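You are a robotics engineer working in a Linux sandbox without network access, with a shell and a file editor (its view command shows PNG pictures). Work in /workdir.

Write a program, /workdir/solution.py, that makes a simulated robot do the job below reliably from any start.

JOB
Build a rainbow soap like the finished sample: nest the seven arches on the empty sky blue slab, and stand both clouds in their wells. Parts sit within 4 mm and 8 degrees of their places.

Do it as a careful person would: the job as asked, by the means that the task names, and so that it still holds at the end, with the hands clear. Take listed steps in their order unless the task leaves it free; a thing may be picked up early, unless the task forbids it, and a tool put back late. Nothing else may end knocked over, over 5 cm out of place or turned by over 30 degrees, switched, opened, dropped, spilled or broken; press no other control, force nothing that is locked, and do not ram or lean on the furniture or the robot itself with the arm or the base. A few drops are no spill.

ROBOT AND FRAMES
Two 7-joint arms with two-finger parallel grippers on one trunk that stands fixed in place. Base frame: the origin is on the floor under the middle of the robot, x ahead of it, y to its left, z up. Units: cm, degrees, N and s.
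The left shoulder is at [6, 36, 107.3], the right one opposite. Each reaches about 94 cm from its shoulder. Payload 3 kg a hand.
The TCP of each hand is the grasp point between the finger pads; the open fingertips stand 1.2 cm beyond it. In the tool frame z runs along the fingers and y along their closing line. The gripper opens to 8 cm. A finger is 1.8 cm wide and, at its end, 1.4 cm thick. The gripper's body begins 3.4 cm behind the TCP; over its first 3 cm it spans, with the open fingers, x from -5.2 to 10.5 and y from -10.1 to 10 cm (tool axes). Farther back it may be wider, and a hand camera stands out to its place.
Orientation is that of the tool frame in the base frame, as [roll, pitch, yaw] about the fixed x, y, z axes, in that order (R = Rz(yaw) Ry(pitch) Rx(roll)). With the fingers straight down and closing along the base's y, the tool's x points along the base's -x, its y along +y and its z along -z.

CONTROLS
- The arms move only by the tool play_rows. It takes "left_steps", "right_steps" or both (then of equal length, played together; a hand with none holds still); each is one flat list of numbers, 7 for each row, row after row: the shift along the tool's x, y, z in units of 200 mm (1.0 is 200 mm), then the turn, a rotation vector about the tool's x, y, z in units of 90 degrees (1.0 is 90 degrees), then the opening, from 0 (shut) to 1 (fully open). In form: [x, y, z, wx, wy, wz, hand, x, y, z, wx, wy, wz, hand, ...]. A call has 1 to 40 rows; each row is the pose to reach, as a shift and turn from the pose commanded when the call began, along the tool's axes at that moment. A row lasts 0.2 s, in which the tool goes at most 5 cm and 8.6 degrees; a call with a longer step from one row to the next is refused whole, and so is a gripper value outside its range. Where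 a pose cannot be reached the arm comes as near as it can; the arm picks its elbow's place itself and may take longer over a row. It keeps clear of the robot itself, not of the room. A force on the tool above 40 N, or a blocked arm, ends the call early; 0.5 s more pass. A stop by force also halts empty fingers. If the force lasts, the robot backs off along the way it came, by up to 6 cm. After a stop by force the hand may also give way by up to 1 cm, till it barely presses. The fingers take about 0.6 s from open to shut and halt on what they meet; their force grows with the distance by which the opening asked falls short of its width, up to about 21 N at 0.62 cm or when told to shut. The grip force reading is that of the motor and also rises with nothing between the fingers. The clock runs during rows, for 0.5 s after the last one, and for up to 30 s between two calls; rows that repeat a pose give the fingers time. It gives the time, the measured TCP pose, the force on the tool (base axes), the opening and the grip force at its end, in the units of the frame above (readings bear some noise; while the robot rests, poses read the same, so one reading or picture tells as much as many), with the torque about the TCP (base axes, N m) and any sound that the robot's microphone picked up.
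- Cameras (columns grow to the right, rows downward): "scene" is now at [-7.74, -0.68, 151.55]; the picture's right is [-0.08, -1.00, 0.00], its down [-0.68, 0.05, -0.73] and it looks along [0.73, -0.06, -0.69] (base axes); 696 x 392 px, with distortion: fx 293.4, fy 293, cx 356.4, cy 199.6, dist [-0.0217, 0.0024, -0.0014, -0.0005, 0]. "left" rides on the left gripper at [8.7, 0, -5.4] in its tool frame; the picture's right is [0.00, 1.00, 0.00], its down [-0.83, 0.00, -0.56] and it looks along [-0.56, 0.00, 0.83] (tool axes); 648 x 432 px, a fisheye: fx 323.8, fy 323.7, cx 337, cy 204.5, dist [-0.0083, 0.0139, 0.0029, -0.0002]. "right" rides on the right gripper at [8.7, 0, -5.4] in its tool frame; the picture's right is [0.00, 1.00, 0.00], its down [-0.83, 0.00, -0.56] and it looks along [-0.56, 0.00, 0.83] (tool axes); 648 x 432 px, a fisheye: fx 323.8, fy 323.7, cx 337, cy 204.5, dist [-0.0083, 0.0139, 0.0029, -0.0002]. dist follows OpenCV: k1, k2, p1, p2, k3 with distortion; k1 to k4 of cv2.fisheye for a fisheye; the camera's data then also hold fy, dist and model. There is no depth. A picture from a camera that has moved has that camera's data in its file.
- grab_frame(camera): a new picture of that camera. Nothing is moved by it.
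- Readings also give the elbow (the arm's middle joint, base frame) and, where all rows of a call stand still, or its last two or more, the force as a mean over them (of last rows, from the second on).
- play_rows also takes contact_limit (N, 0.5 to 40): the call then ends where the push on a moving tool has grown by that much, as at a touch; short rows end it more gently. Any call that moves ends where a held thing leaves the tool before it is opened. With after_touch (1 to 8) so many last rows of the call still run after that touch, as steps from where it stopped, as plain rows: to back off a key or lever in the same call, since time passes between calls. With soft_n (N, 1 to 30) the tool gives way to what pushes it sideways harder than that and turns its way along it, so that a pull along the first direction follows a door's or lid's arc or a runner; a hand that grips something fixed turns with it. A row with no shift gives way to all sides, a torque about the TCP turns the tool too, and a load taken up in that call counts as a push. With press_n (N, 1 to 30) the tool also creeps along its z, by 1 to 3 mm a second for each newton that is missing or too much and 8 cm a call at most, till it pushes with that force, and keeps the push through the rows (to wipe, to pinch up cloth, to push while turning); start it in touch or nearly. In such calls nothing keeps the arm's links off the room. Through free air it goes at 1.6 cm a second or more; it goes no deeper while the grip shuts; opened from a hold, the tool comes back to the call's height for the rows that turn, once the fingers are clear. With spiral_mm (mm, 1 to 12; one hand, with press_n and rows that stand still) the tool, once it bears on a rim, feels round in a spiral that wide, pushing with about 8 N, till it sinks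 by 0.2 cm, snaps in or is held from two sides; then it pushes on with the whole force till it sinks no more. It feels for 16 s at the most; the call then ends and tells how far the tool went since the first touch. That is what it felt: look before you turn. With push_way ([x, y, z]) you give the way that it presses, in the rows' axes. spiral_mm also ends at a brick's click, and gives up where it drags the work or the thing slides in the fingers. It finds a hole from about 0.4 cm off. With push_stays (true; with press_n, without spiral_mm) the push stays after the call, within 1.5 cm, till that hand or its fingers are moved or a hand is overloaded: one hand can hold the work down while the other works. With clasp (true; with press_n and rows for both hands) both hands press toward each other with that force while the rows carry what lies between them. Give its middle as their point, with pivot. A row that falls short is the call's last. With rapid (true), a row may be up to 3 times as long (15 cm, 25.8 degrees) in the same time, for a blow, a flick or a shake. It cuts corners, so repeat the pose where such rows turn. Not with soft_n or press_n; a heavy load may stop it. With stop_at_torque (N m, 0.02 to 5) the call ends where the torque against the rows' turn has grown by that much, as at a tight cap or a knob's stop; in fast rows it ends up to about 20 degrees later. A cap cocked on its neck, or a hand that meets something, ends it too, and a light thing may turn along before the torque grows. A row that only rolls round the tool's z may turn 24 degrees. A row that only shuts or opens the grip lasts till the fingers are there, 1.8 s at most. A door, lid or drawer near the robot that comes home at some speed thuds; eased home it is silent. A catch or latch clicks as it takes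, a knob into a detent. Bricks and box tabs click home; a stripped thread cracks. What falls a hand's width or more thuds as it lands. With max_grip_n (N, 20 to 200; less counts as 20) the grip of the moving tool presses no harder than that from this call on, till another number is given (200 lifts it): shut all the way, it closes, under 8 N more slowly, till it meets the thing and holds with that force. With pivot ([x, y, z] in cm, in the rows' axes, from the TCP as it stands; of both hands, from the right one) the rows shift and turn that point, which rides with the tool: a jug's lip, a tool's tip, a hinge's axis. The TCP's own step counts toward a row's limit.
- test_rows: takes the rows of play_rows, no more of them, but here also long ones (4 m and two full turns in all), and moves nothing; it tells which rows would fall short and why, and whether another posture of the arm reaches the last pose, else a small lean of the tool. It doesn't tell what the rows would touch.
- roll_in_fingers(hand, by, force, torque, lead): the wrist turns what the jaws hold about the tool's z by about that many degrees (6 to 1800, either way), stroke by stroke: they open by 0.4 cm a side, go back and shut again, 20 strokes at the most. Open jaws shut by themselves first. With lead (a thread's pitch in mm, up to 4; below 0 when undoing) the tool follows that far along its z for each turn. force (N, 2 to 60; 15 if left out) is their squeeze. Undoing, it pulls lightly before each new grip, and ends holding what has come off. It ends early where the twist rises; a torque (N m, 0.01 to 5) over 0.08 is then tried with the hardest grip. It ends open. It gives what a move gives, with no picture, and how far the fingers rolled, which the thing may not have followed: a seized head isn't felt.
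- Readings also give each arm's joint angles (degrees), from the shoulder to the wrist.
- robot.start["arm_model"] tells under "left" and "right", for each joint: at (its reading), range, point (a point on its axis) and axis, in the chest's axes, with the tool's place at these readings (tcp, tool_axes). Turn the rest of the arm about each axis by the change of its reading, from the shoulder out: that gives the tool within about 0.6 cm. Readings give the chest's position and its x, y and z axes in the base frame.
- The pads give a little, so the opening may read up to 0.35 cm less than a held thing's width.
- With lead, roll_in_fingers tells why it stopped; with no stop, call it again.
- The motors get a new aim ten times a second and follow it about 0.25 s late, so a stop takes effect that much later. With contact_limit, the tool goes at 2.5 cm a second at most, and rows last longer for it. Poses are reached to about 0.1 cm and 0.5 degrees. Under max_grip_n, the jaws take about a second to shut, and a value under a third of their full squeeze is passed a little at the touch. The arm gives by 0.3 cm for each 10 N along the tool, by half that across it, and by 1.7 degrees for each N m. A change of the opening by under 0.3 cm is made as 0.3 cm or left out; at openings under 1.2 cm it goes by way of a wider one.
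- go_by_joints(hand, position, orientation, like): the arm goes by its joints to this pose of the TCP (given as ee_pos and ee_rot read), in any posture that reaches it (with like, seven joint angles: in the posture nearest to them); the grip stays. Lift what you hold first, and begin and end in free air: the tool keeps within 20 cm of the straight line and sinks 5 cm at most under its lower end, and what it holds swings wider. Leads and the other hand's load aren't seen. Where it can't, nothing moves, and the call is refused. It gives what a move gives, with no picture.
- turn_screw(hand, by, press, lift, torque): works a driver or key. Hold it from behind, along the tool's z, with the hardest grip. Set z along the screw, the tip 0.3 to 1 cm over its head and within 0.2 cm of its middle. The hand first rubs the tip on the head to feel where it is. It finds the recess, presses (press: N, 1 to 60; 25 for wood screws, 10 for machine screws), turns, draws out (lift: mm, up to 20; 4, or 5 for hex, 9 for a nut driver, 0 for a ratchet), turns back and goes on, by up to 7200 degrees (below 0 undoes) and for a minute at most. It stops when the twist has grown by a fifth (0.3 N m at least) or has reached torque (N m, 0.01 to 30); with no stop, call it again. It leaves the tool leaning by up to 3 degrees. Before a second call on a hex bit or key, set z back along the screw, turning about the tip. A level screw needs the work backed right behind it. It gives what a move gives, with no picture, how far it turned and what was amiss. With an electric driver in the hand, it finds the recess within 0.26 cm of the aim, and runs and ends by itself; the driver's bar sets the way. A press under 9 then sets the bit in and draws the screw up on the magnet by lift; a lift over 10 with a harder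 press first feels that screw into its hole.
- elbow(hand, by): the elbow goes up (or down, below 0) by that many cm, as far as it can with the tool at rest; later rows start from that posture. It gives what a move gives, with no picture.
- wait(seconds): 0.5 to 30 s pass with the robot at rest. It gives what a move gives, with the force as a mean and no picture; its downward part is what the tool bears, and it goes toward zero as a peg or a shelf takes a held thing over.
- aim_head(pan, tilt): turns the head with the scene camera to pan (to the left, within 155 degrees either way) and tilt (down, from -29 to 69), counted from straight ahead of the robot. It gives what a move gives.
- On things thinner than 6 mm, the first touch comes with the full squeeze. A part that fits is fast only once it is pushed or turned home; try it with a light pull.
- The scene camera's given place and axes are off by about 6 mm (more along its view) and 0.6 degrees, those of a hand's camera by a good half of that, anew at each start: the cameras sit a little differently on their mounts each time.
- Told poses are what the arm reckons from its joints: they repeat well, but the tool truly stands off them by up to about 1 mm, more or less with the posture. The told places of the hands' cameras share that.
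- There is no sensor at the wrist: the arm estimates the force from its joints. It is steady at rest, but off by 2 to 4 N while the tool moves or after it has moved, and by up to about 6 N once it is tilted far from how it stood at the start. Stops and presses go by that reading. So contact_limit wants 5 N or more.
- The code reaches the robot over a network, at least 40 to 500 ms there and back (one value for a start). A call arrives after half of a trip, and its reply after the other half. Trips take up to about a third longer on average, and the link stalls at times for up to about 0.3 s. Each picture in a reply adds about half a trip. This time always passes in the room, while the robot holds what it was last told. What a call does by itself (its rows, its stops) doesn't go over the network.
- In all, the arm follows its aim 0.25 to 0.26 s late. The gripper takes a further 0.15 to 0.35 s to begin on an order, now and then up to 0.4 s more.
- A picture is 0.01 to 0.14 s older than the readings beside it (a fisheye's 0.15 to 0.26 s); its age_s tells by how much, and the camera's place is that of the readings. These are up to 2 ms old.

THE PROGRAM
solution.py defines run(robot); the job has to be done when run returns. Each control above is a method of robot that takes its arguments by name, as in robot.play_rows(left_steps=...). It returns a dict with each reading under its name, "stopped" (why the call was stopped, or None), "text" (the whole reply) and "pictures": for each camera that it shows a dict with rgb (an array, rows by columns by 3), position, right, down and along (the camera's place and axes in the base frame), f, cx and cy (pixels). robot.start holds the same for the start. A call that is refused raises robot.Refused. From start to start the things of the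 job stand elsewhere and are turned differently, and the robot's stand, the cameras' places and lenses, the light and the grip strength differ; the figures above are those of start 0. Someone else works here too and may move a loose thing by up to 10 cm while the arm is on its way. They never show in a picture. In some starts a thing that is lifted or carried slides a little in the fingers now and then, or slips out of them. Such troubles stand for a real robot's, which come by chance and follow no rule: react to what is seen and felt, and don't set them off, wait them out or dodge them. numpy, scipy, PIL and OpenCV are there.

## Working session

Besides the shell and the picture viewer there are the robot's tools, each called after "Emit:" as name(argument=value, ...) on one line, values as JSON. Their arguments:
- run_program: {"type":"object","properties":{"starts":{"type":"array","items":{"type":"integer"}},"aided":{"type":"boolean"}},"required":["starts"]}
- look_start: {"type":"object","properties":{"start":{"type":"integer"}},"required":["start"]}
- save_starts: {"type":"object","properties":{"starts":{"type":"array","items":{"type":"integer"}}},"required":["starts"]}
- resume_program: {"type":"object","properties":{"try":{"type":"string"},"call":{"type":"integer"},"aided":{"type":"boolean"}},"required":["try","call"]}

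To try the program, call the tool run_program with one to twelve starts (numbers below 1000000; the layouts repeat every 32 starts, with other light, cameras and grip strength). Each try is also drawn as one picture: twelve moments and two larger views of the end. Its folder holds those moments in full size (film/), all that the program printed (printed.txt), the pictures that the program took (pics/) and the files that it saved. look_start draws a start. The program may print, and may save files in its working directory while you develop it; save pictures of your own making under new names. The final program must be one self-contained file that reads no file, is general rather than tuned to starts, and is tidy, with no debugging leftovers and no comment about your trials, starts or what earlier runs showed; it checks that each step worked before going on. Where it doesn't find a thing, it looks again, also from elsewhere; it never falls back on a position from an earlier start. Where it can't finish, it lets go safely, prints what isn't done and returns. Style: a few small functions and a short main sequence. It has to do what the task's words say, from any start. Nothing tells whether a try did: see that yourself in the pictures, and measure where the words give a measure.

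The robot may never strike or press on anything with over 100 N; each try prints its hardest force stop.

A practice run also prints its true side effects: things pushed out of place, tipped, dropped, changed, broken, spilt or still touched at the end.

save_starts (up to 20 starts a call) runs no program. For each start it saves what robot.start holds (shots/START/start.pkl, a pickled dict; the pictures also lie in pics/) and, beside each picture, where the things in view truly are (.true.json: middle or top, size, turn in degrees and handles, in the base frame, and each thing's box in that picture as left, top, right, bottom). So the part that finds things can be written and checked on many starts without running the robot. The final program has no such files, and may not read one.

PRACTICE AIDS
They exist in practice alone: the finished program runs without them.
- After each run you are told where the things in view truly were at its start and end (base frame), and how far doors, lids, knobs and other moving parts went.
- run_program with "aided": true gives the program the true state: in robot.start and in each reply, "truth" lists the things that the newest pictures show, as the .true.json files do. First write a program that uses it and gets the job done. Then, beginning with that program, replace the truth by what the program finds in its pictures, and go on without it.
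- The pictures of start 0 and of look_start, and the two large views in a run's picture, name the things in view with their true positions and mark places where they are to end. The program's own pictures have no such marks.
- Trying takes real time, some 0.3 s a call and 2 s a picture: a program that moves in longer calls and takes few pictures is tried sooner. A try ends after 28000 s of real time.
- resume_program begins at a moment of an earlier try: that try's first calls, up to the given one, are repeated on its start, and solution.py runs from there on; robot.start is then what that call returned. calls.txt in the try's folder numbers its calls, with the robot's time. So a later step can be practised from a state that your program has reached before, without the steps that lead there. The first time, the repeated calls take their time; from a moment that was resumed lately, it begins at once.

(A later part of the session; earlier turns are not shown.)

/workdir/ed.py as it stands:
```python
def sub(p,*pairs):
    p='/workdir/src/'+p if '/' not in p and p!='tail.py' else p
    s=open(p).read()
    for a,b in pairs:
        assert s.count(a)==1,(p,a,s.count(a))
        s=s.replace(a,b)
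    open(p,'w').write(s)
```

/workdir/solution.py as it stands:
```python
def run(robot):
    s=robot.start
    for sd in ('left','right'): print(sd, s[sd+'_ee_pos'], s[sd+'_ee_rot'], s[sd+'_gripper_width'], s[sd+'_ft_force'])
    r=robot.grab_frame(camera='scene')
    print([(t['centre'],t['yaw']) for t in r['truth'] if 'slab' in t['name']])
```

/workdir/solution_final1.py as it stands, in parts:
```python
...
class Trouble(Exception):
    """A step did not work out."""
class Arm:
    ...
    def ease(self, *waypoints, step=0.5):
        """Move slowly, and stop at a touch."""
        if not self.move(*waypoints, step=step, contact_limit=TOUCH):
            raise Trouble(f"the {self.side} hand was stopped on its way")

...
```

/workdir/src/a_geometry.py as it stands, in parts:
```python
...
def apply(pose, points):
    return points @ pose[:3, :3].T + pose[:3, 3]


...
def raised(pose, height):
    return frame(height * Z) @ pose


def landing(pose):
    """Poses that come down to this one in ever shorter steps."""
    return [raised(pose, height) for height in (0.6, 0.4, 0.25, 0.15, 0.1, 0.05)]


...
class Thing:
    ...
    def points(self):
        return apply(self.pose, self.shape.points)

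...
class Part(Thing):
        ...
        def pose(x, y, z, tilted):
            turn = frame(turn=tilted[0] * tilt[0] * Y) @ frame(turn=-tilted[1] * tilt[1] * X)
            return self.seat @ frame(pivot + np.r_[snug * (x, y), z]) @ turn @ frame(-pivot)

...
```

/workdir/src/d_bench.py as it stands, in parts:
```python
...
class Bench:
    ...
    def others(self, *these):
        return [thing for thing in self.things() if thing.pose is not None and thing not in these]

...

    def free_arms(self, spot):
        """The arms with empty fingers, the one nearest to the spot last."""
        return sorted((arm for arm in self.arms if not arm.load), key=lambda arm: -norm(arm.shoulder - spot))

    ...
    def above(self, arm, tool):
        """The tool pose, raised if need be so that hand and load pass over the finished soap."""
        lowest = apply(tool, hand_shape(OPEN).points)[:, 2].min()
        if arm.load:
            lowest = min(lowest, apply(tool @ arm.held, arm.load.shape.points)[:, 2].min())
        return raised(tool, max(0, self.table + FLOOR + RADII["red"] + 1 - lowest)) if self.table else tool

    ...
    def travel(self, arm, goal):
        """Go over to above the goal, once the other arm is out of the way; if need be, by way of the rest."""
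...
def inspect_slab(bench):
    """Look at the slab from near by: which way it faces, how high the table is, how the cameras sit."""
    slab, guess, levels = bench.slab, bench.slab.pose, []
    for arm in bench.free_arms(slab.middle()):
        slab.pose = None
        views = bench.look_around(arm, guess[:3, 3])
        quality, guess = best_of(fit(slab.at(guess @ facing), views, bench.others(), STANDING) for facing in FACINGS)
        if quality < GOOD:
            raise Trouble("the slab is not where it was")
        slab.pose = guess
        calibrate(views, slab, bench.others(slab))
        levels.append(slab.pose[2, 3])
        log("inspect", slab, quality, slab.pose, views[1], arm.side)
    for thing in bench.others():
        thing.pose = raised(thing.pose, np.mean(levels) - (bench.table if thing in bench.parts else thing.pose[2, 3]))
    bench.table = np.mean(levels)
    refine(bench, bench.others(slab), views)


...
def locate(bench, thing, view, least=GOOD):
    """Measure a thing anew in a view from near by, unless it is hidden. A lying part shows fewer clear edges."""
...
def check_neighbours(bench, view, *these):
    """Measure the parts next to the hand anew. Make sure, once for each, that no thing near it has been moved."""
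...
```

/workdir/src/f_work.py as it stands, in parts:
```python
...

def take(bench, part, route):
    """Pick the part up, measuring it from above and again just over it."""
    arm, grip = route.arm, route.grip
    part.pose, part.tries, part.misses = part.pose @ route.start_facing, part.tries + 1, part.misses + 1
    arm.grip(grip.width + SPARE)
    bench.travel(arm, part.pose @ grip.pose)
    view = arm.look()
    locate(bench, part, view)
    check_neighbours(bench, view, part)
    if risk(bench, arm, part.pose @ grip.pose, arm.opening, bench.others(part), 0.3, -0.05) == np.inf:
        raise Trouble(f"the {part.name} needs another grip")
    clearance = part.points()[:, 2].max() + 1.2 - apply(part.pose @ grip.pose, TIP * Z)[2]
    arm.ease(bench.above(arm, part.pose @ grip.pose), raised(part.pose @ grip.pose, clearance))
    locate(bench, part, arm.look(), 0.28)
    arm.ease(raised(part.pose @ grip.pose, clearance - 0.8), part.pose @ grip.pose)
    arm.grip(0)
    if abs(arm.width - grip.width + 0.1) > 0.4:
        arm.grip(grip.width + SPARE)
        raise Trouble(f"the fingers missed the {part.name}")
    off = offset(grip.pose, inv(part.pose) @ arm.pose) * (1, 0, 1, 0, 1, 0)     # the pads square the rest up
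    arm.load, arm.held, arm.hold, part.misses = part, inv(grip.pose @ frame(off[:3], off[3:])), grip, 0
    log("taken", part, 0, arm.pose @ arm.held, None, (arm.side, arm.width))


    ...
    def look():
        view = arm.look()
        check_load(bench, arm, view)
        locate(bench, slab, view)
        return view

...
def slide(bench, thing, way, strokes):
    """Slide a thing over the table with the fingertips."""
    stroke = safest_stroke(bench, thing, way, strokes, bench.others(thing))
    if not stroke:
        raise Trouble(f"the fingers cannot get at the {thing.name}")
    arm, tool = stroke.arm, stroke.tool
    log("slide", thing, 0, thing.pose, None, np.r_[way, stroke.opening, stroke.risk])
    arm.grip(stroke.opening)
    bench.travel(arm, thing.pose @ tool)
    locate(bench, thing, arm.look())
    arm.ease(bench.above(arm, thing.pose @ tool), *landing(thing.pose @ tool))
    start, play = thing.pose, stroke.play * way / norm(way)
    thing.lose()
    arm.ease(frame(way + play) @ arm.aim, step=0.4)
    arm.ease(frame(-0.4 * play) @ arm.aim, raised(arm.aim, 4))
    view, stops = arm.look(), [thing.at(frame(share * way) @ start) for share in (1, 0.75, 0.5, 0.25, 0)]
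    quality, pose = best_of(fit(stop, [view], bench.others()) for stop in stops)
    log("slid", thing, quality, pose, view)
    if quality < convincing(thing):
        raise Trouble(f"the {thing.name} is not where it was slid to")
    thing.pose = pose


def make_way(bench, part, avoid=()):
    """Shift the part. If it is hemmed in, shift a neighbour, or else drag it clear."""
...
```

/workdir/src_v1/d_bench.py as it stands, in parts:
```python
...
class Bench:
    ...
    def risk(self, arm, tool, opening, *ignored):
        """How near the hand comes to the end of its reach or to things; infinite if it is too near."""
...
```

```bash
cd /workdir && python3 - <<'E'
from ed import sub
sub('d_bench.py',
('''    def free_arms(self, spot):''','''    def set_table(self, height):
        """Take a better height for the table, and move what is on it along."""
        for thing in self.others():
            thing.pose = raised(thing.pose, height - (self.table if thing in self.parts else thing.pose[2, 3]))
        self.table = height

    def free_arms(self, spot):'''),
('''        thing.pose = pose
        bench.table = pose[2, 3] if thing is bench.slab else table
''','''        thing.pose = pose
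        if thing is bench.slab:
            bench.set_table(pose[2, 3])
'''),
('''    for thing in bench.others():
        thing.pose = raised(thing.pose, np.mean(levels) - (bench.table if thing in bench.parts else thing.pose[2, 3]))
    bench.table = np.mean(levels)
''','''    bench.set_table(np.mean(levels))
'''))
sub('f_work.py',
('''def take(bench, part, route):
    """Pick the part up, measuring it from above and again just over it."""
    arm, grip = route.arm, route.grip
    part.pose, part.tries, part.misses = part.pose @ route.start_facing, part.tries + 1, part.misses + 1
    arm.grip(grip.width + SPARE)
    bench.travel(arm, part.pose @ grip.pose)
    view = arm.look()
    locate(bench, part, view)
    check_neighbours(bench, view, part)
    if risk(bench, arm, part.pose @ grip.pose, arm.opening, bench.others(part), 0.3, -0.05) == np.inf:
        raise Trouble(f"the {part.name} needs another grip")
    clearance = part.points()[:, 2].max() + 1.2 - apply(part.pose @ grip.pose, TIP * Z)[2]
    arm.ease(bench.above(arm, part.pose @ grip.pose), raised(part.pose @ grip.pose, clearance))
    locate(bench, part, arm.look(), 0.28)
    arm.ease(raised(part.pose @ grip.pose, clearance - 0.8), part.pose @ grip.pose)
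    arm.grip(0)
''','''def approach(bench, arm, thing, grasp):
    """Measure the thing from above and again from just over it. Gives the pose from which to go down on it."""
    bench.travel(arm, thing.pose @ grasp)
    view = arm.look()
    locate(bench, thing, view)
    check_neighbours(bench, view, thing)
    if risk(bench, arm, thing.pose @ grasp, arm.opening, bench.others(thing), 0.3, -0.05) == np.inf:
        raise Trouble(f"the {thing.name} needs another grip")
    clearance = thing.points()[:, 2].max() + 1.2 - apply(thing.pose @ grasp, TIP * Z)[2]
    arm.ease(bench.above(arm, thing.pose @ grasp), raised(thing.pose @ grasp, clearance))
    locate(bench, thing, arm.look(), 0.28)
    return raised(thing.pose @ grasp, clearance - 0.8)


def take(bench, part, route):
    """Pick the part up."""
    arm, grip = route.arm, route.grip
    part.pose, part.tries, part.misses = part.pose @ route.start_facing, part.tries + 1, part.misses + 1
    arm.grip(grip.width + SPARE)
    over = approach(bench, arm, part, grip.pose)
    arm.ease(over, part.pose @ grip.pose)
    arm.grip(0)
'''),
('''    bench.travel(arm, thing.pose @ tool)
    locate(bench, thing, arm.look())
    arm.ease(bench.above(arm, thing.pose @ tool), *landing(thing.pose @ tool))
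''','''    over = approach(bench, arm, thing, tool)
    arm.ease(over, *landing(thing.pose @ tool))
'''))
E
./mk.sh
```

```text
(no output)
```

Emit:
run_program(starts=[150,151,154,155,157,128,131,132,134,136], aided=true)

```text
start 150: the program ran to its end; ended at 522 s after 242 calls; force stops 0; side effects: none; picture: runs/051_start150/film.png
truly, at the start (base frame, cm): sky blue soap slab middle [79.5, 3.2, 77.1], turned -82.0 degrees; purple soap arch middle [71.8, -8.8, 76.7], turned 176.0 degrees; blue soap arch middle [70.2, 10.1, 77.0], turned -96.0 degrees; teal soap arch middle [72.8, -16.9, 77.4], turned 123.0 degrees; green soap arch middle [64.4, 6.0, 77.7], turned -95.0 degrees; yellow soap arch middle [63.3, -18.4, 78.0], turned -91.0 degrees; orange soap arch middle [63.0, -3.9, 78.4], turned -96.0 degrees; red soap arch middle [65.6, 23.5, 78.7], turned -113.0 degrees; soap cloud middle [72.1, -1.2, 77.3], turned -84.0 degrees; soap cloud middle [80.0, -11.4, 77.3], turned -136.0 degrees; sample sign middle [73.0, 21.5, 77.1], turned -90.0 degrees; finished rainbow soap middle [80.1, 21.4, 79.4], turned -94.0 degrees
truly, at the end (base frame, cm): sky blue soap slab middle [76.6, 4.0, 77.1], turned -84.0 degrees; purple soap arch middle [77.8, 4.2, 78.1], turned 96.0 degrees; blue soap arch middle [77.8, 4.2, 78.4], turned 96.0 degrees; teal soap arch middle [77.8, 4.2, 78.8], turned 96.0 degrees; green soap arch middle [77.8, 4.2, 79.1], turned -84.0 degrees; yellow soap arch middle [77.8, 4.2, 79.4], turned -84.0 degrees; orange soap arch middle [77.8, 4.2, 79.8], turned -84.0 degrees; red soap arch middle [77.8, 4.2, 80.1], turned -84.0 degrees; soap cloud middle [74.1, 7.4, 78.7], turned -84.0 degrees; soap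 cloud middle [74.9, 0.1, 78.7], turned -84.0 degrees
79 Trouble: the blue arch is not where it was.
522 cpu 63 elbow 107.49 [25, -35, -28, 145, -17, 68, 8, -13, -30, 6, 145, 3, 65, -9]

start 151: the program ran to its end; ended at 479 s after 236 calls; force stops 0; side effects: none; picture: runs/051_start151/film.png
truly, at the start (base frame, cm): sky blue soap slab middle [79.4, -2.6, 77.1], turned -98.0 degrees; purple soap arch middle [73.4, -15.2, 76.7], turned -96.0 degrees; blue soap arch middle [70.6, -0.6, 77.0], turned -101.0 degrees; teal soap arch middle [80.8, -16.3, 77.4], turned 2.0 degrees; green soap arch middle [64.1, 14.8, 77.7], turned -129.0 degrees; yellow soap arch middle [64.4, -21.9, 78.0], turned 105.0 degrees; orange soap arch middle [64.3, 1.4, 78.4], turned -83.0 degrees; red soap arch middle [65.5, 27.7, 78.7], turned -116.0 degrees; soap cloud middle [64.7, -10.0, 77.3], turned 69.0 degrees; soap cloud middle [69.0, -9.8, 77.3], turned -76.0 degrees; sample sign middle [72.3, 14.2, 77.1], turned -80.0 degrees; finished rainbow soap middle [80.0, 16.1, 79.4], turned -96.0 degrees
truly, at the end (base frame, cm): sky blue soap slab middle [77.4, -3.6, 77.1], turned -97.0 degrees; purple soap arch middle [78.6, -3.7, 78.1], turned -97.0 degrees; blue soap arch middle [78.6, -3.7, 78.4], turned -97.0 degrees; teal soap arch middle [78.6, -3.7, 78.8], turned 83.0 degrees; green soap arch middle [78.6, -3.8, 79.1], turned -97.0 degrees; yellow soap arch middle [78.6, -3.7, 79.4], turned 83.0 degrees; orange soap arch middle [78.6, -3.7, 79.8], turned -97.0 degrees; red soap arch middle [78.6, -3.7, 80.1], turned -97.0 degrees; soap cloud middle [74.8, -7.0, 78.7], turned -97.0 degrees; soap cloud middle [75.7, 0.3, 78.7], turned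 -97.0 degrees
87    STOP stopped in row 7 (right hand): the held thing left the tool; the commanded  [0.80 0.00 0.90]
87 Trouble: the blue arch slipped out of the fingers.
479 cpu 62 elbow 110.49 [9, -31, -14, 145, -8, 66, 0, 11, -32, -15, 145, -8, 65, 1]

start 154: the program ran to its end; ended at 945 s after 391 calls; force stops 0; side effects: none; picture: runs/051_start154/film.png
truly, at the start (base frame, cm): sky blue soap slab middle [79.3, -5.4, 77.1], turned -87.0 degrees; purple soap arch middle [80.8, -20.1, 76.7], turned -142.0 degrees; blue soap arch middle [70.4, 2.5, 77.0], turned -69.0 degrees; teal soap arch middle [75.8, -28.3, 77.4], turned -82.0 degrees; green soap arch middle [62.5, 1.4, 77.7], turned 146.0 degrees; yellow soap arch middle [65.8, -27.6, 78.0], turned 37.0 degrees; orange soap arch middle [64.0, -13.0, 78.4], turned -91.0 degrees; red soap arch middle [63.8, 15.8, 78.7], turned -94.0 degrees; soap cloud middle [68.6, -19.6, 77.3], turned 102.0 degrees; soap cloud middle [70.2, -10.4, 77.3], turned 177.0 degrees; sample sign middle [69.9, 15.2, 77.1], turned -86.0 degrees; finished rainbow soap middle [79.2, 9.5, 79.4], turned -90.0 degrees
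truly, at the end (base frame, cm): sky blue soap slab middle [76.9, -6.1, 77.1], turned -86.0 degrees; purple soap arch middle [78.1, -6.0, 78.1], turned -86.0 degrees; blue soap arch middle [78.1, -6.0, 78.4], turned -86.0 degrees; teal soap arch middle [78.1, -6.0, 78.8], turned -86.0 degrees; green soap arch middle [78.1, -6.0, 79.1], turned 93.0 degrees; yellow soap arch middle [78.1, -6.0, 79.4], turned 94.0 degrees; orange soap arch middle [78.1, -5.9, 79.8], turned -87.0 degrees; red soap arch middle [78.0, -5.9, 80.1], turned -87.0 degrees; soap cloud middle [74.5, -2.5, 78.7], turned 94.0 degrees; soap cloud middle [75.0, -9.9, 78.7], turned 94.0 degrees
130    STOP stopped in row 8 (left hand): the held thing left the tool; the commanded p [0.70 2.00 -0.30]
130 Trouble: the cloud slipped out of the fingers.
337    STOP stopped in row 5 (right hand): the held thing left the tool; the commanded  [-2.10 0.80 -0.50]
337 Trouble: the teal arch slipped out of the fingers.
499    STOP stopped in row 4 (right hand): the held thing left the tool; the commanded  [-0.20 -0.10 -0.30]
499 Trouble: the orange arch slipped out of the fingers.
620    STOP stopped in row 14 (right hand): the held thing left the tool; the commanded [-0.80 -0.50 -1.00]
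620 Trouble: the red arch slipped out of the fingers.
739    STOP stopped in row 4 (left hand): the held thing left the tool; the commanded p [-1.70 0.20 -0.40]
739 Trouble: the cloud slipped out of the fingers.
945 cpu 228 elbow 110.68 [21, -34, -24, 145, -14, 67, 6, 0, -30, -6, 146, -3, 64, -4]

start 155: the program ran to its end; ended at 378 s after 183 calls; force stops 0; side effects: none; picture: runs/051_start155/film.png
truly, at the start (base frame, cm): sky blue soap slab middle [75.1, 6.8, 77.1], turned -92.0 degrees; purple soap arch middle [73.7, -3.3, 76.7], turned -80.0 degrees; blue soap arch middle [65.8, 18.2, 77.0], turned -83.0 degrees; teal soap arch middle [74.0, -12.1, 77.4], turned -89.0 degrees; green soap arch middle [57.6, 19.2, 77.7], turned 20.0 degrees; yellow soap arch middle [59.1, -12.4, 78.0], turned -99.0 degrees; orange soap arch middle [58.7, 0.1, 78.4], turned -98.0 degrees; red soap arch middle [65.7, 38.6, 78.7], turned 89.0 degrees; soap cloud middle [64.0, 9.2, 77.3], turned -128.0 degrees; soap cloud middle [65.8, -0.9, 77.3], turned -42.0 degrees; sample sign middle [67.0, 27.4, 77.1], turned -80.0 degrees; soap base cube middle [83.9, -6.0, 77.8], turned 5.0 degrees; finished rainbow soap middle [74.2, 24.5, 79.4], turned -90.0 degrees; soap base cube middle [85.0, -1.1, 77.8], turned -28.0 degrees; soap base cube middle [87.9, -5.3, 77.8], turned 33.0 degrees; soap cube tub middle [89.5, -3.0, 78.2], turned 3.0 degrees
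truly, at the end (base frame, cm): sky blue soap slab middle [73.4, 6.8, 77.1], turned -93.0 degrees; purple soap arch middle [74.7, 6.8, 78.1], turned -93.0 degrees; blue soap arch middle [74.7, 6.8, 78.4], turned -93.0 degrees; teal soap arch middle [74.7, 6.8, 78.8], turned -93.0 degrees; green soap arch middle [74.7, 6.8, 79.1], turned -93.0 degrees; yellow soap arch middle [74.7, 6.7, 79.4], turned -93.0 degrees; orange soap arch middle [74.7, 6.8, 79.8], turned -93.0 degrees; red soap arch middle [74.7, 6.8, 80.1], turned 87.0 degrees; soap cloud middle [71.5, 10.6, 78.7], turned -93.0 degrees; soap cloud middle [71.2, 3.3, 78.7], turned -93.0 degrees; sample sign middle [67.0, 27.4, 77.1], turned -80.0 degrees
378 cpu 46 elbow 111.01 [31, -36, -33, 144, -20, 69, 12, 8, -31, -13, 145, -7, 66, 1]

start 157: the program ran to its end; ended at 479 s after 228 calls; force stops 0; side effects: none; picture: runs/051_start157/film.png
truly, at the start (base frame, cm): sky blue soap slab middle [83.8, -4.1, 77.1], turned -89.0 degrees; purple soap arch middle [76.5, -18.9, 76.7], turned -24.0 degrees; blue soap arch middle [77.0, 8.0, 77.0], turned -98.0 degrees; teal soap arch middle [74.2, -1.1, 77.4], turned -1.0 degrees; green soap arch middle [66.6, 7.4, 77.7], turned -92.0 degrees; yellow soap arch middle [68.5, -21.3, 78.0], turned -110.0 degrees; orange soap arch middle [67.6, -9.4, 78.4], turned -89.0 degrees; red soap arch middle [69.1, 23.9, 78.7], turned -77.0 degrees; soap cloud middle [82.8, -20.9, 77.3], turned -115.0 degrees; soap cloud middle [75.6, -8.0, 77.3], turned -77.0 degrees; sample sign middle [76.4, 20.3, 77.1], turned -68.0 degrees; finished rainbow soap middle [84.7, 16.3, 79.4], turned -92.0 degrees
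truly, at the end (base frame, cm): sky blue soap slab middle [77.1, -6.6, 77.1], turned -89.0 degrees; blue soap arch middle [78.4, -6.5, 78.4], turned -89.0 degrees; teal soap arch middle [78.4, -6.6, 78.8], turned -89.0 degrees; green soap arch middle [78.3, -6.6, 79.1], turned -89.0 degrees; yellow soap arch middle [78.3, -6.6, 79.4], turned -89.0 degrees; orange soap arch middle [78.3, -6.5, 79.8], turned -89.0 degrees; red soap arch middle [78.3, -6.5, 80.1], turned -89.0 degrees; soap cloud middle [75.0, -2.9, 78.7], turned -89.0 degrees; soap cloud middle [75.0, -10.3, 78.7], turned -89.0 degrees
479 cpu 52 elbow 108.3 [22, -34, -25, 145, -15, 67, 7, -15, -31, 8, 146, 4, 65, -10]

start 128: the program ran to its end; ended at 525 s after 239 calls; force stops 0; side effects: none; picture: runs/051_start128/film.png
truly, at the start (base frame, cm): sky blue soap slab middle [79.5, -0.8, 77.1], turned -93.0 degrees; purple soap arch middle [75.7, -13.8, 76.7], turned 26.0 degrees; blue soap arch middle [70.8, 7.3, 77.0], turned 107.0 degrees; teal soap arch middle [69.4, -22.1, 77.4], turned -88.0 degrees; green soap arch middle [64.7, 6.3, 77.7], turned -86.0 degrees; yellow soap arch middle [62.9, -23.7, 78.0], turned 67.0 degrees; orange soap arch middle [63.7, -7.5, 78.4], turned -92.0 degrees; red soap arch middle [66.2, 20.5, 78.7], turned -111.0 degrees; soap cloud middle [72.0, -5.2, 77.3], turned 177.0 degrees; soap cloud middle [80.4, -17.8, 77.3], turned 88.0 degrees; sample sign middle [72.9, 17.7, 77.1], turned -92.0 degrees; finished rainbow soap middle [80.2, 15.4, 79.4], turned -86.0 degrees
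truly, at the end (base frame, cm): sky blue soap slab middle [75.8, -2.2, 77.1], turned -91.0 degrees; blue soap arch middle [77.0, -2.2, 78.4], turned 89.0 degrees; teal soap arch middle [77.0, -2.2, 78.8], turned 89.0 degrees; green soap arch middle [77.0, -2.2, 79.1], turned -91.0 degrees; yellow soap arch middle [77.0, -2.2, 79.4], turned 89.0 degrees; orange soap arch middle [77.0, -2.2, 79.8], turned -91.0 degrees; red soap arch middle [77.0, -2.2, 80.1], turned -91.0 degrees; soap cloud middle [73.7, 1.6, 78.7], turned -91.0 degrees; soap cloud middle [73.6, -5.8, 78.7], turned 89.0 degrees
525 cpu 56 elbow 110.0 [13, -32, -17, 145, -10, 66, 2, -15, -31, 8, 145, 5, 65, -10]

start 131: the program ran to its end; ended at 382 s after 189 calls; force stops 0; side effects: none; picture: runs/051_start131/film.png
truly, at the start (base frame, cm): sky blue soap slab middle [78.5, -14.5, 77.1], turned -90.0 degrees; purple soap arch middle [81.7, -25.2, 76.7], turned -170.0 degrees; blue soap arch middle [66.5, 3.4, 77.0], turned -20.0 degrees; teal soap arch middle [80.5, -33.0, 77.4], turned 109.0 degrees; green soap arch middle [62.4, -9.5, 77.7], turned -78.0 degrees; yellow soap arch middle [70.8, -33.8, 78.0], turned -121.0 degrees; orange soap arch middle [65.6, -21.0, 78.4], turned -114.0 degrees; red soap arch middle [63.8, 14.7, 78.7], turned 92.0 degrees; soap cloud middle [72.0, -0.8, 77.3], turned 72.0 degrees; soap cloud middle [69.9, -7.0, 77.3], turned -19.0 degrees; sample sign middle [72.2, 7.6, 77.1], turned -90.0 degrees; finished rainbow soap middle [79.8, 6.1, 79.4], turned -84.0 degrees; soap base cube middle [88.9, -26.0, 77.8], turned 5.0 degrees; soap base cube middle [90.0, -21.1, 77.8], turned -28.0 degrees; soap base cube middle [92.9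, -25.3, 77.8], turned 33.0 degrees; soap cube tub middle [94.5, -23.0, 78.2], turned 3.0 degrees
truly, at the end (base frame, cm): sky blue soap slab middle [77.2, -14.8, 77.1], turned -89.0 degrees; purple soap arch middle [78.3, -14.8, 78.1], turned -89.0 degrees; blue soap arch middle [78.3, -14.8, 78.4], turned -89.0 degrees; teal soap arch middle [78.4, -14.8, 78.8], turned 91.0 degrees; green soap arch middle [78.4, -14.7, 79.1], turned -89.0 degrees; yellow soap arch middle [78.4, -14.7, 79.4], turned -89.0 degrees; orange soap arch middle [78.4, -14.7, 79.8], turned -89.0 degrees; red soap arch middle [78.4, -14.8, 80.1], turned 91.0 degrees; soap cloud middle [75.0, -11.1, 78.7], turned 90.0 degrees; soap cloud middle [75.1, -18.5, 78.7], turned 91.0 degrees
382 cpu 48 elbow 114.5 [15, -32, -18, 145, -11, 66, 3, 5, -31, -10, 145, -5, 66, -1]

start 132: the program ran to its end; ended at 450 s after 189 calls; force stops 0; side effects: none; picture: runs/051_start132/film.png
truly, at the start (base frame, cm): sky blue soap slab middle [74.6, 4.7, 77.1], turned -88.0 degrees; purple soap arch middle [72.6, -16.5, 76.7], turned -20.0 degrees; blue soap arch middle [66.2, 1.2, 77.0], turned 66.0 degrees; teal soap arch middle [66.5, -18.4, 77.4], turned -91.0 degrees; green soap arch middle [67.2, 11.6, 77.7], turned -84.0 degrees; yellow soap arch middle [58.8, -19.0, 78.0], turned 99.0 degrees; orange soap arch middle [58.8, -3.1, 78.4], turned -107.0 degrees; red soap arch middle [59.4, 23.6, 78.7], turned -80.0 degrees; soap cloud middle [73.4, -7.9, 77.3], turned 123.0 degrees; soap cloud middle [62.2, -11.4, 77.3], turned -21.0 degrees; sample sign middle [66.1, 21.0, 77.1], turned -111.0 degrees; finished rainbow soap middle [75.2, 21.6, 79.4],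 turned -90.0 degrees
truly, at the end (base frame, cm): sky blue soap slab middle [73.0, 4.6, 77.1], turned -88.0 degrees; purple soap arch middle [74.2, 4.6, 78.1], turned 92.0 degrees; blue soap arch middle [74.3, 4.6, 78.4], turned 92.0 degrees; teal soap arch middle [74.3, 4.6, 78.8], turned -88.0 degrees; green soap arch middle [74.3, 4.6, 79.1], turned -88.0 degrees; yellow soap arch middle [74.3, 4.6, 79.4], turned 92.0 degrees; orange soap arch middle [74.3, 4.6, 79.8], turned -88.0 degrees; red soap arch middle [74.3, 4.7, 80.1], turned -88.0 degrees; soap cloud middle [71.1, 0.8, 78.7], turned 92.0 degrees; soap cloud middle [70.8, 8.2, 78.7], turned 92.0 degrees; sample sign middle [66.1, 21.0, 77.1], turned -111.0 degrees
449 cpu 44 elbow 109.77 [24, -34, -27, 145, -16, 67, 8, 21, -33, -24, 145, -14, 67, 6]

start 134: the program ran to its end; ended at 904 s after 374 calls; force stops 0; side effects: none; picture: runs/051_start134/film.png
truly, at the start (base frame, cm): sky blue soap slab middle [78.5, -4.0, 77.1], turned 91.0 degrees; purple soap arch middle [68.5, -0.5, 76.7], turned -161.0 degrees; blue soap arch middle [72.5, 6.8, 77.0], turned -78.0 degrees; teal soap arch middle [74.5, -17.8, 77.4], turned 165.0 degrees; green soap arch middle [63.8, 6.7, 77.7], turned 10.0 degrees; yellow soap arch middle [64.3, -16.8, 78.0], turned -119.0 degrees; orange soap arch middle [63.0, -5.3, 78.4], turned -93.0 degrees; red soap arch middle [66.1, 22.8, 78.7], turned -84.0 degrees; soap cloud middle [69.9, -6.4, 77.3], turned -80.0 degrees; soap cloud middle [80.7, -19.3, 77.3], turned 64.0 degrees; sample sign middle [72.1, 17.5, 77.1], turned -93.0 degrees; finished rainbow soap middle [79.5, 17.9, 79.4], turned -88.0 degrees; pouring jug middle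 [97.5, 32.0, 83.2], turned -155.0 degrees; spoon middle [95.5, 18.0, 76.9], turned 12.0 degrees
truly, at the end (base frame, cm): sky blue soap slab middle [65.8, -9.4, 77.1], turned 92.0 degrees; purple soap arch middle [64.6, -9.5, 78.1], turned -88.0 degrees; blue soap arch middle [64.7, -9.5, 78.4], turned -88.0 degrees; teal soap arch middle [64.7, -9.5, 78.8], turned 92.0 degrees; green soap arch middle [64.7, -9.5, 79.1], turned 92.0 degrees; yellow soap arch middle [64.7, -9.5, 79.4], turned -88.0 degrees; orange soap arch middle [64.7, -9.5, 79.8], turned -88.0 degrees; red soap arch middle [64.7, -9.5, 80.1], turned -88.0 degrees; soap cloud middle [68.1, -13.1, 78.7], turned 92.0 degrees; soap cloud middle [67.8, -5.7, 78.7], turned -88.0 degrees
514    STOP stopped in row 4 (left hand): the held thing left the tool; the commanded p [0.50 1.10 0.00]
514 Trouble: the red arch slipped out of the fingers.
644 Trouble: the red arch is not where it was.
904 cpu 125 elbow 110.8 [8, -31, -12, 145, -7, 66, 0, 3, -31, -8, 145, -5, 65, -2]

start 136: the program ran to its end; ended at 500 s after 245 calls; force stops 0; side effects: none; picture: runs/051_start136/film.png
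truly, at the start (base frame, cm): sky blue soap slab middle [78.6, -10.2, 77.1], turned -180.0 degrees; purple soap arch middle [68.7, -22.4, 76.7], turned 47.0 degrees; blue soap arch middle [66.1, -4.3, 77.0], turned -105.0 degrees; teal soap arch middle [69.6, -30.6, 77.4], turned -133.0 degrees; green soap arch middle [61.1, 3.0, 77.7], turned 170.0 degrees; yellow soap arch middle [58.5, -30.5, 78.0], turned -83.0 degrees; orange soap arch middle [58.1, -16.9, 78.4], turned -101.0 degrees; red soap arch middle [63.6, 19.6, 78.7], turned -20.0 degrees; soap cloud middle [75.3, -20.5, 77.3], turned -121.0 degrees; soap cloud middle [67.6, -16.2, 77.3], turned 41.0 degrees; sample sign middle [68.0, 6.5, 77.1], turned -90.0 degrees; finished rainbow soap middle [75.1, 6.6, 79.4], turned -92.0 degrees; pouring jug middle [92.5, 22.0, 83.2], turned -155.0 degrees; soap base cube middle [83.9, -26.0, 77.8], turned 5.0 degrees
truly, at the end (base frame, cm): sky blue soap slab middle [73.0, -12.3, 77.1], turned 180.0 degrees; purple soap arch middle [73.0, -13.4, 78.1], turned 0.0 degrees; blue soap arch middle [73.0, -13.4, 78.4], turned 180.0 degrees; teal soap arch middle [73.0, -13.4, 78.8], turned -180.0 degrees; green soap arch middle [73.1, -13.4, 79.1], turned 0.0 degrees; yellow soap arch middle [73.1, -13.5, 79.4], turned -180.0 degrees; orange soap arch middle [73.0, -13.5, 79.8], turned -180.0 degrees; red soap arch middle [73.1, -13.4, 80.1], turned 0.0 degrees; soap cloud middle [76.7, -10.2, 78.7], turned 0.0 degrees; soap cloud middle [69.4, -10.2, 78.7], turned -180.0 degrees
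382    TEXT right hand out of reach, approached as far as the arm can: row 14 (row 14: the arm is stretched; short by 0.3 cm and 0.0 degrees)
382 Trouble: the right hand was stopped on its way.
500 cpu 63 elbow 103.9 [11, -32, -16, 145, -9, 66, 2, -12, -31, 6, 145, 3, 65, -9]
```

```bash
cd /workdir && ls runs | tail -3 && wc -l solution.py src/*.py && cp -r src src_v4 && awk '$1>=370 && $1<=400' runs/051_start136/log.txt | cut -c1-170; awk '$1>=505 && $1<=720' runs/051_start134/log.txt | grep -v 'refine\|share' | cut -c1-170
```

```text
051_start154
051_start155
051_start157
  1428 solution.py
   363 src/a_geometry.py
   223 src/b_vision.py
    95 src/c_arm.py
   264 src/d_bench.py
   163 src/e_plan.py
   260 src/f_work.py
  2796 total
  374 load cloud q0.97 [77.32 -10.48 83.76] -1.6 err [0.02 0.03 -0.01] 0.4 tilt 0 [-0.02 -0.00 -0.03 0.05 0.08 0.02] v54
  374 locate slab q0.83 [73.54 -12.64 75.98] 178.7 err [0.04 -0.14 -0.02] -0.3 tilt 0 v54
  377 load cloud q0.98 [77.33 -10.19 79.43] -1.4 err [0.03 0.04 -0.05] -0.4 tilt 3 [-0.09 -0.00 0.06 3.14 -0.03 0.16] v55
  377 locate slab q0.90 [73.56 -12.65 75.98] 178.7 err [0.06 -0.15 -0.02] -0.3 tilt 0 v55
  382 ##    TEXT right hand out of reach, approached as far as the arm can: row 14 (row 14: the arm is stretched; short by 0.3 cm and 0.0 degrees)
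  382 ## Trouble: the right hand was stopped on its way.
  397 load cloud q0.93 [58.97 -8.02 83.80] -89.2 err [0.04 -0.01 -0.08] 0.8 tilt 2 [0.06 -0.00 -0.08 1.49 -0.79 0.59] v58
  505 locate red arch q0.77 [66.05 22.86 76.01] -83.6 err [-0.05 0.06 -0.01] 0.4 tilt 0 v56
  508 locate red arch q0.78 [66.06 22.85 76.01] -83.5 err [-0.04 0.05 -0.01] 0.5 tilt 0 v57
  512 taken red arch q0.00 [66.08 22.85 76.01] -83.4 err [-0.02 0.05 -0.01] 0.6 tilt 0 ('left', 3.34)
  514 ##    STOP stopped in row 4 (left hand): the held thing left the tool; the commanded p [0.50 1.10 0.00]
  514 ## Trouble: the red arch slipped out of the fingers.
  557 seek red arch q0.68 [64.14 22.66 77.71] -83.4 err [-0.02 0.05 0.01] -0.4 tilt 90 (0.49,) v65
  589 review slab q0.91 [66.05 -9.14 76.01] 91.9 err [0.05 -0.04 0.01] -0.1 tilt 0 v68
  589 verify orange arch q0.98 [64.86 -9.19 77.38] 91.9 err [0.06 -0.09 -0.07] -0.1 tilt 0 [-0.02 -0.00 -0.03 0.03 -0.00 -0.07] v67
  589 routes red arch q0.00 []
  589 shift red arch q0.00 [69.00 2.00 76.01] 0.0 err [7.50 -20.30 0.99] 83.0 tilt 90 (4.01, 'right', 82)
  598 locate red arch q0.63 [64.21 22.56 77.71] 97.1 err [0.05 -0.07 0.01] 0.1 tilt 90 v70
  602 locate red arch q0.56 [64.23 22.52 77.71] 97.1 err [0.07 -0.11 0.01] 0.1 tilt 90 v71
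  606 taken red arch q0.00 [64.23 22.54 77.70] 97.2 err [0.07 -0.10 -0.00] 0.2 tilt 90 ('right', 0.73)
  615 load red arch q0.50 [69.18 2.29 85.59] 0.8 err [-0.71 -0.06 0.21] 3.8 tilt 20 [-0.94 -0.00 -1.23 -0.00 0.01 0.68] v72
  630 routes red arch q19.00 [(1.06, 'right', 0), (1.09, 'left', 0)]
  644 locate red arch q0.10 [70.92 2.85 76.01] 2.7 err [0.62 -3.25 0.99] 7.7 tilt 90 v73
  644 ## Trouble: the red arch is not where it was.
  686 seek red arch q0.67 [70.08 3.42 77.71] 175.2 err [0.01 -0.01 0.01] 0.2 tilt 90 (0.66,) v81
  717 review slab q0.89 [66.05 -9.14 76.01] 91.9 err [0.05 -0.04 0.01] -0.1 tilt 0 v84
  717 verify orange arch q0.95 [64.85 -9.18 77.38] 92.0 err [0.06 -0.08 -0.07] -0.0 tilt 0 [-0.01 0.01 -0.02 0.23 0.00 0.01] v83
  717 routes red arch q0.00 []
  717 shift red arch q0.00 [65.00 4.00 76.01] 0.0 err [-5.30 -2.10 0.99] 5.0 tilt 90 (5.07, 'left', 102)
```

```bash
cd /workdir && cat mkdrop2.sh exp_drop2.py; ./mkdrop2.sh 0.35 4 2; tail -5 solution.py
```

```text
#!/bin/bash
cd /workdir; (cat src/*.py tail.py; echo "PD, MAXD, SEED = $1, $2, $3"; cat exp_drop2.py) > solution.py

# ================= development only: deliberate drops over the slab
import random as _random
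_D = dict(n=0)
_seat = seat
def seat(bench, arm, facing):
    if 'rng' not in _D: _D['rng'] = _random.Random(int(abs(arm.first_view.rgb.sum())) + SEED)
    rng, part = _D['rng'], arm.load
    if _D['n'] < MAXD and rng.random() < PD * (1 if part.radius else 1.7):
        _D['n'] += 1
        high = rng.random() < 0.6
        r = 3.5 if high else 0.5
        at = frame((rng.uniform(-r, r), rng.uniform(-r, r), 6.3 if high else rng.uniform(1.5, 2.5)))
        tool = bench.slab.pose @ part.seat @ at @ facing @ inv(arm.held)
        bench.travel(arm, tool); arm.ease(tool)
        arm.load = None; arm.grip(arm.hold.width + 1.5); arm.play([arm.aim] * 3); arm.move(raised(arm.aim, 4), step=1); part.lose()
        raise Trouble(f'DROP {part.name} at {_f(at[:3, 3])}')
    return _seat(bench, arm, facing)
        tool = bench.slab.pose @ part.seat @ at @ facing @ inv(arm.held)
        bench.travel(arm, tool); arm.ease(tool)
        arm.load = None; arm.grip(arm.hold.width + 1.5); arm.play([arm.aim] * 3); arm.move(raised(arm.aim, 4), step=1); part.lose()
        raise Trouble(f'DROP {part.name} at {_f(at[:3, 3])}')
    return _seat(bench, arm, facing)
```

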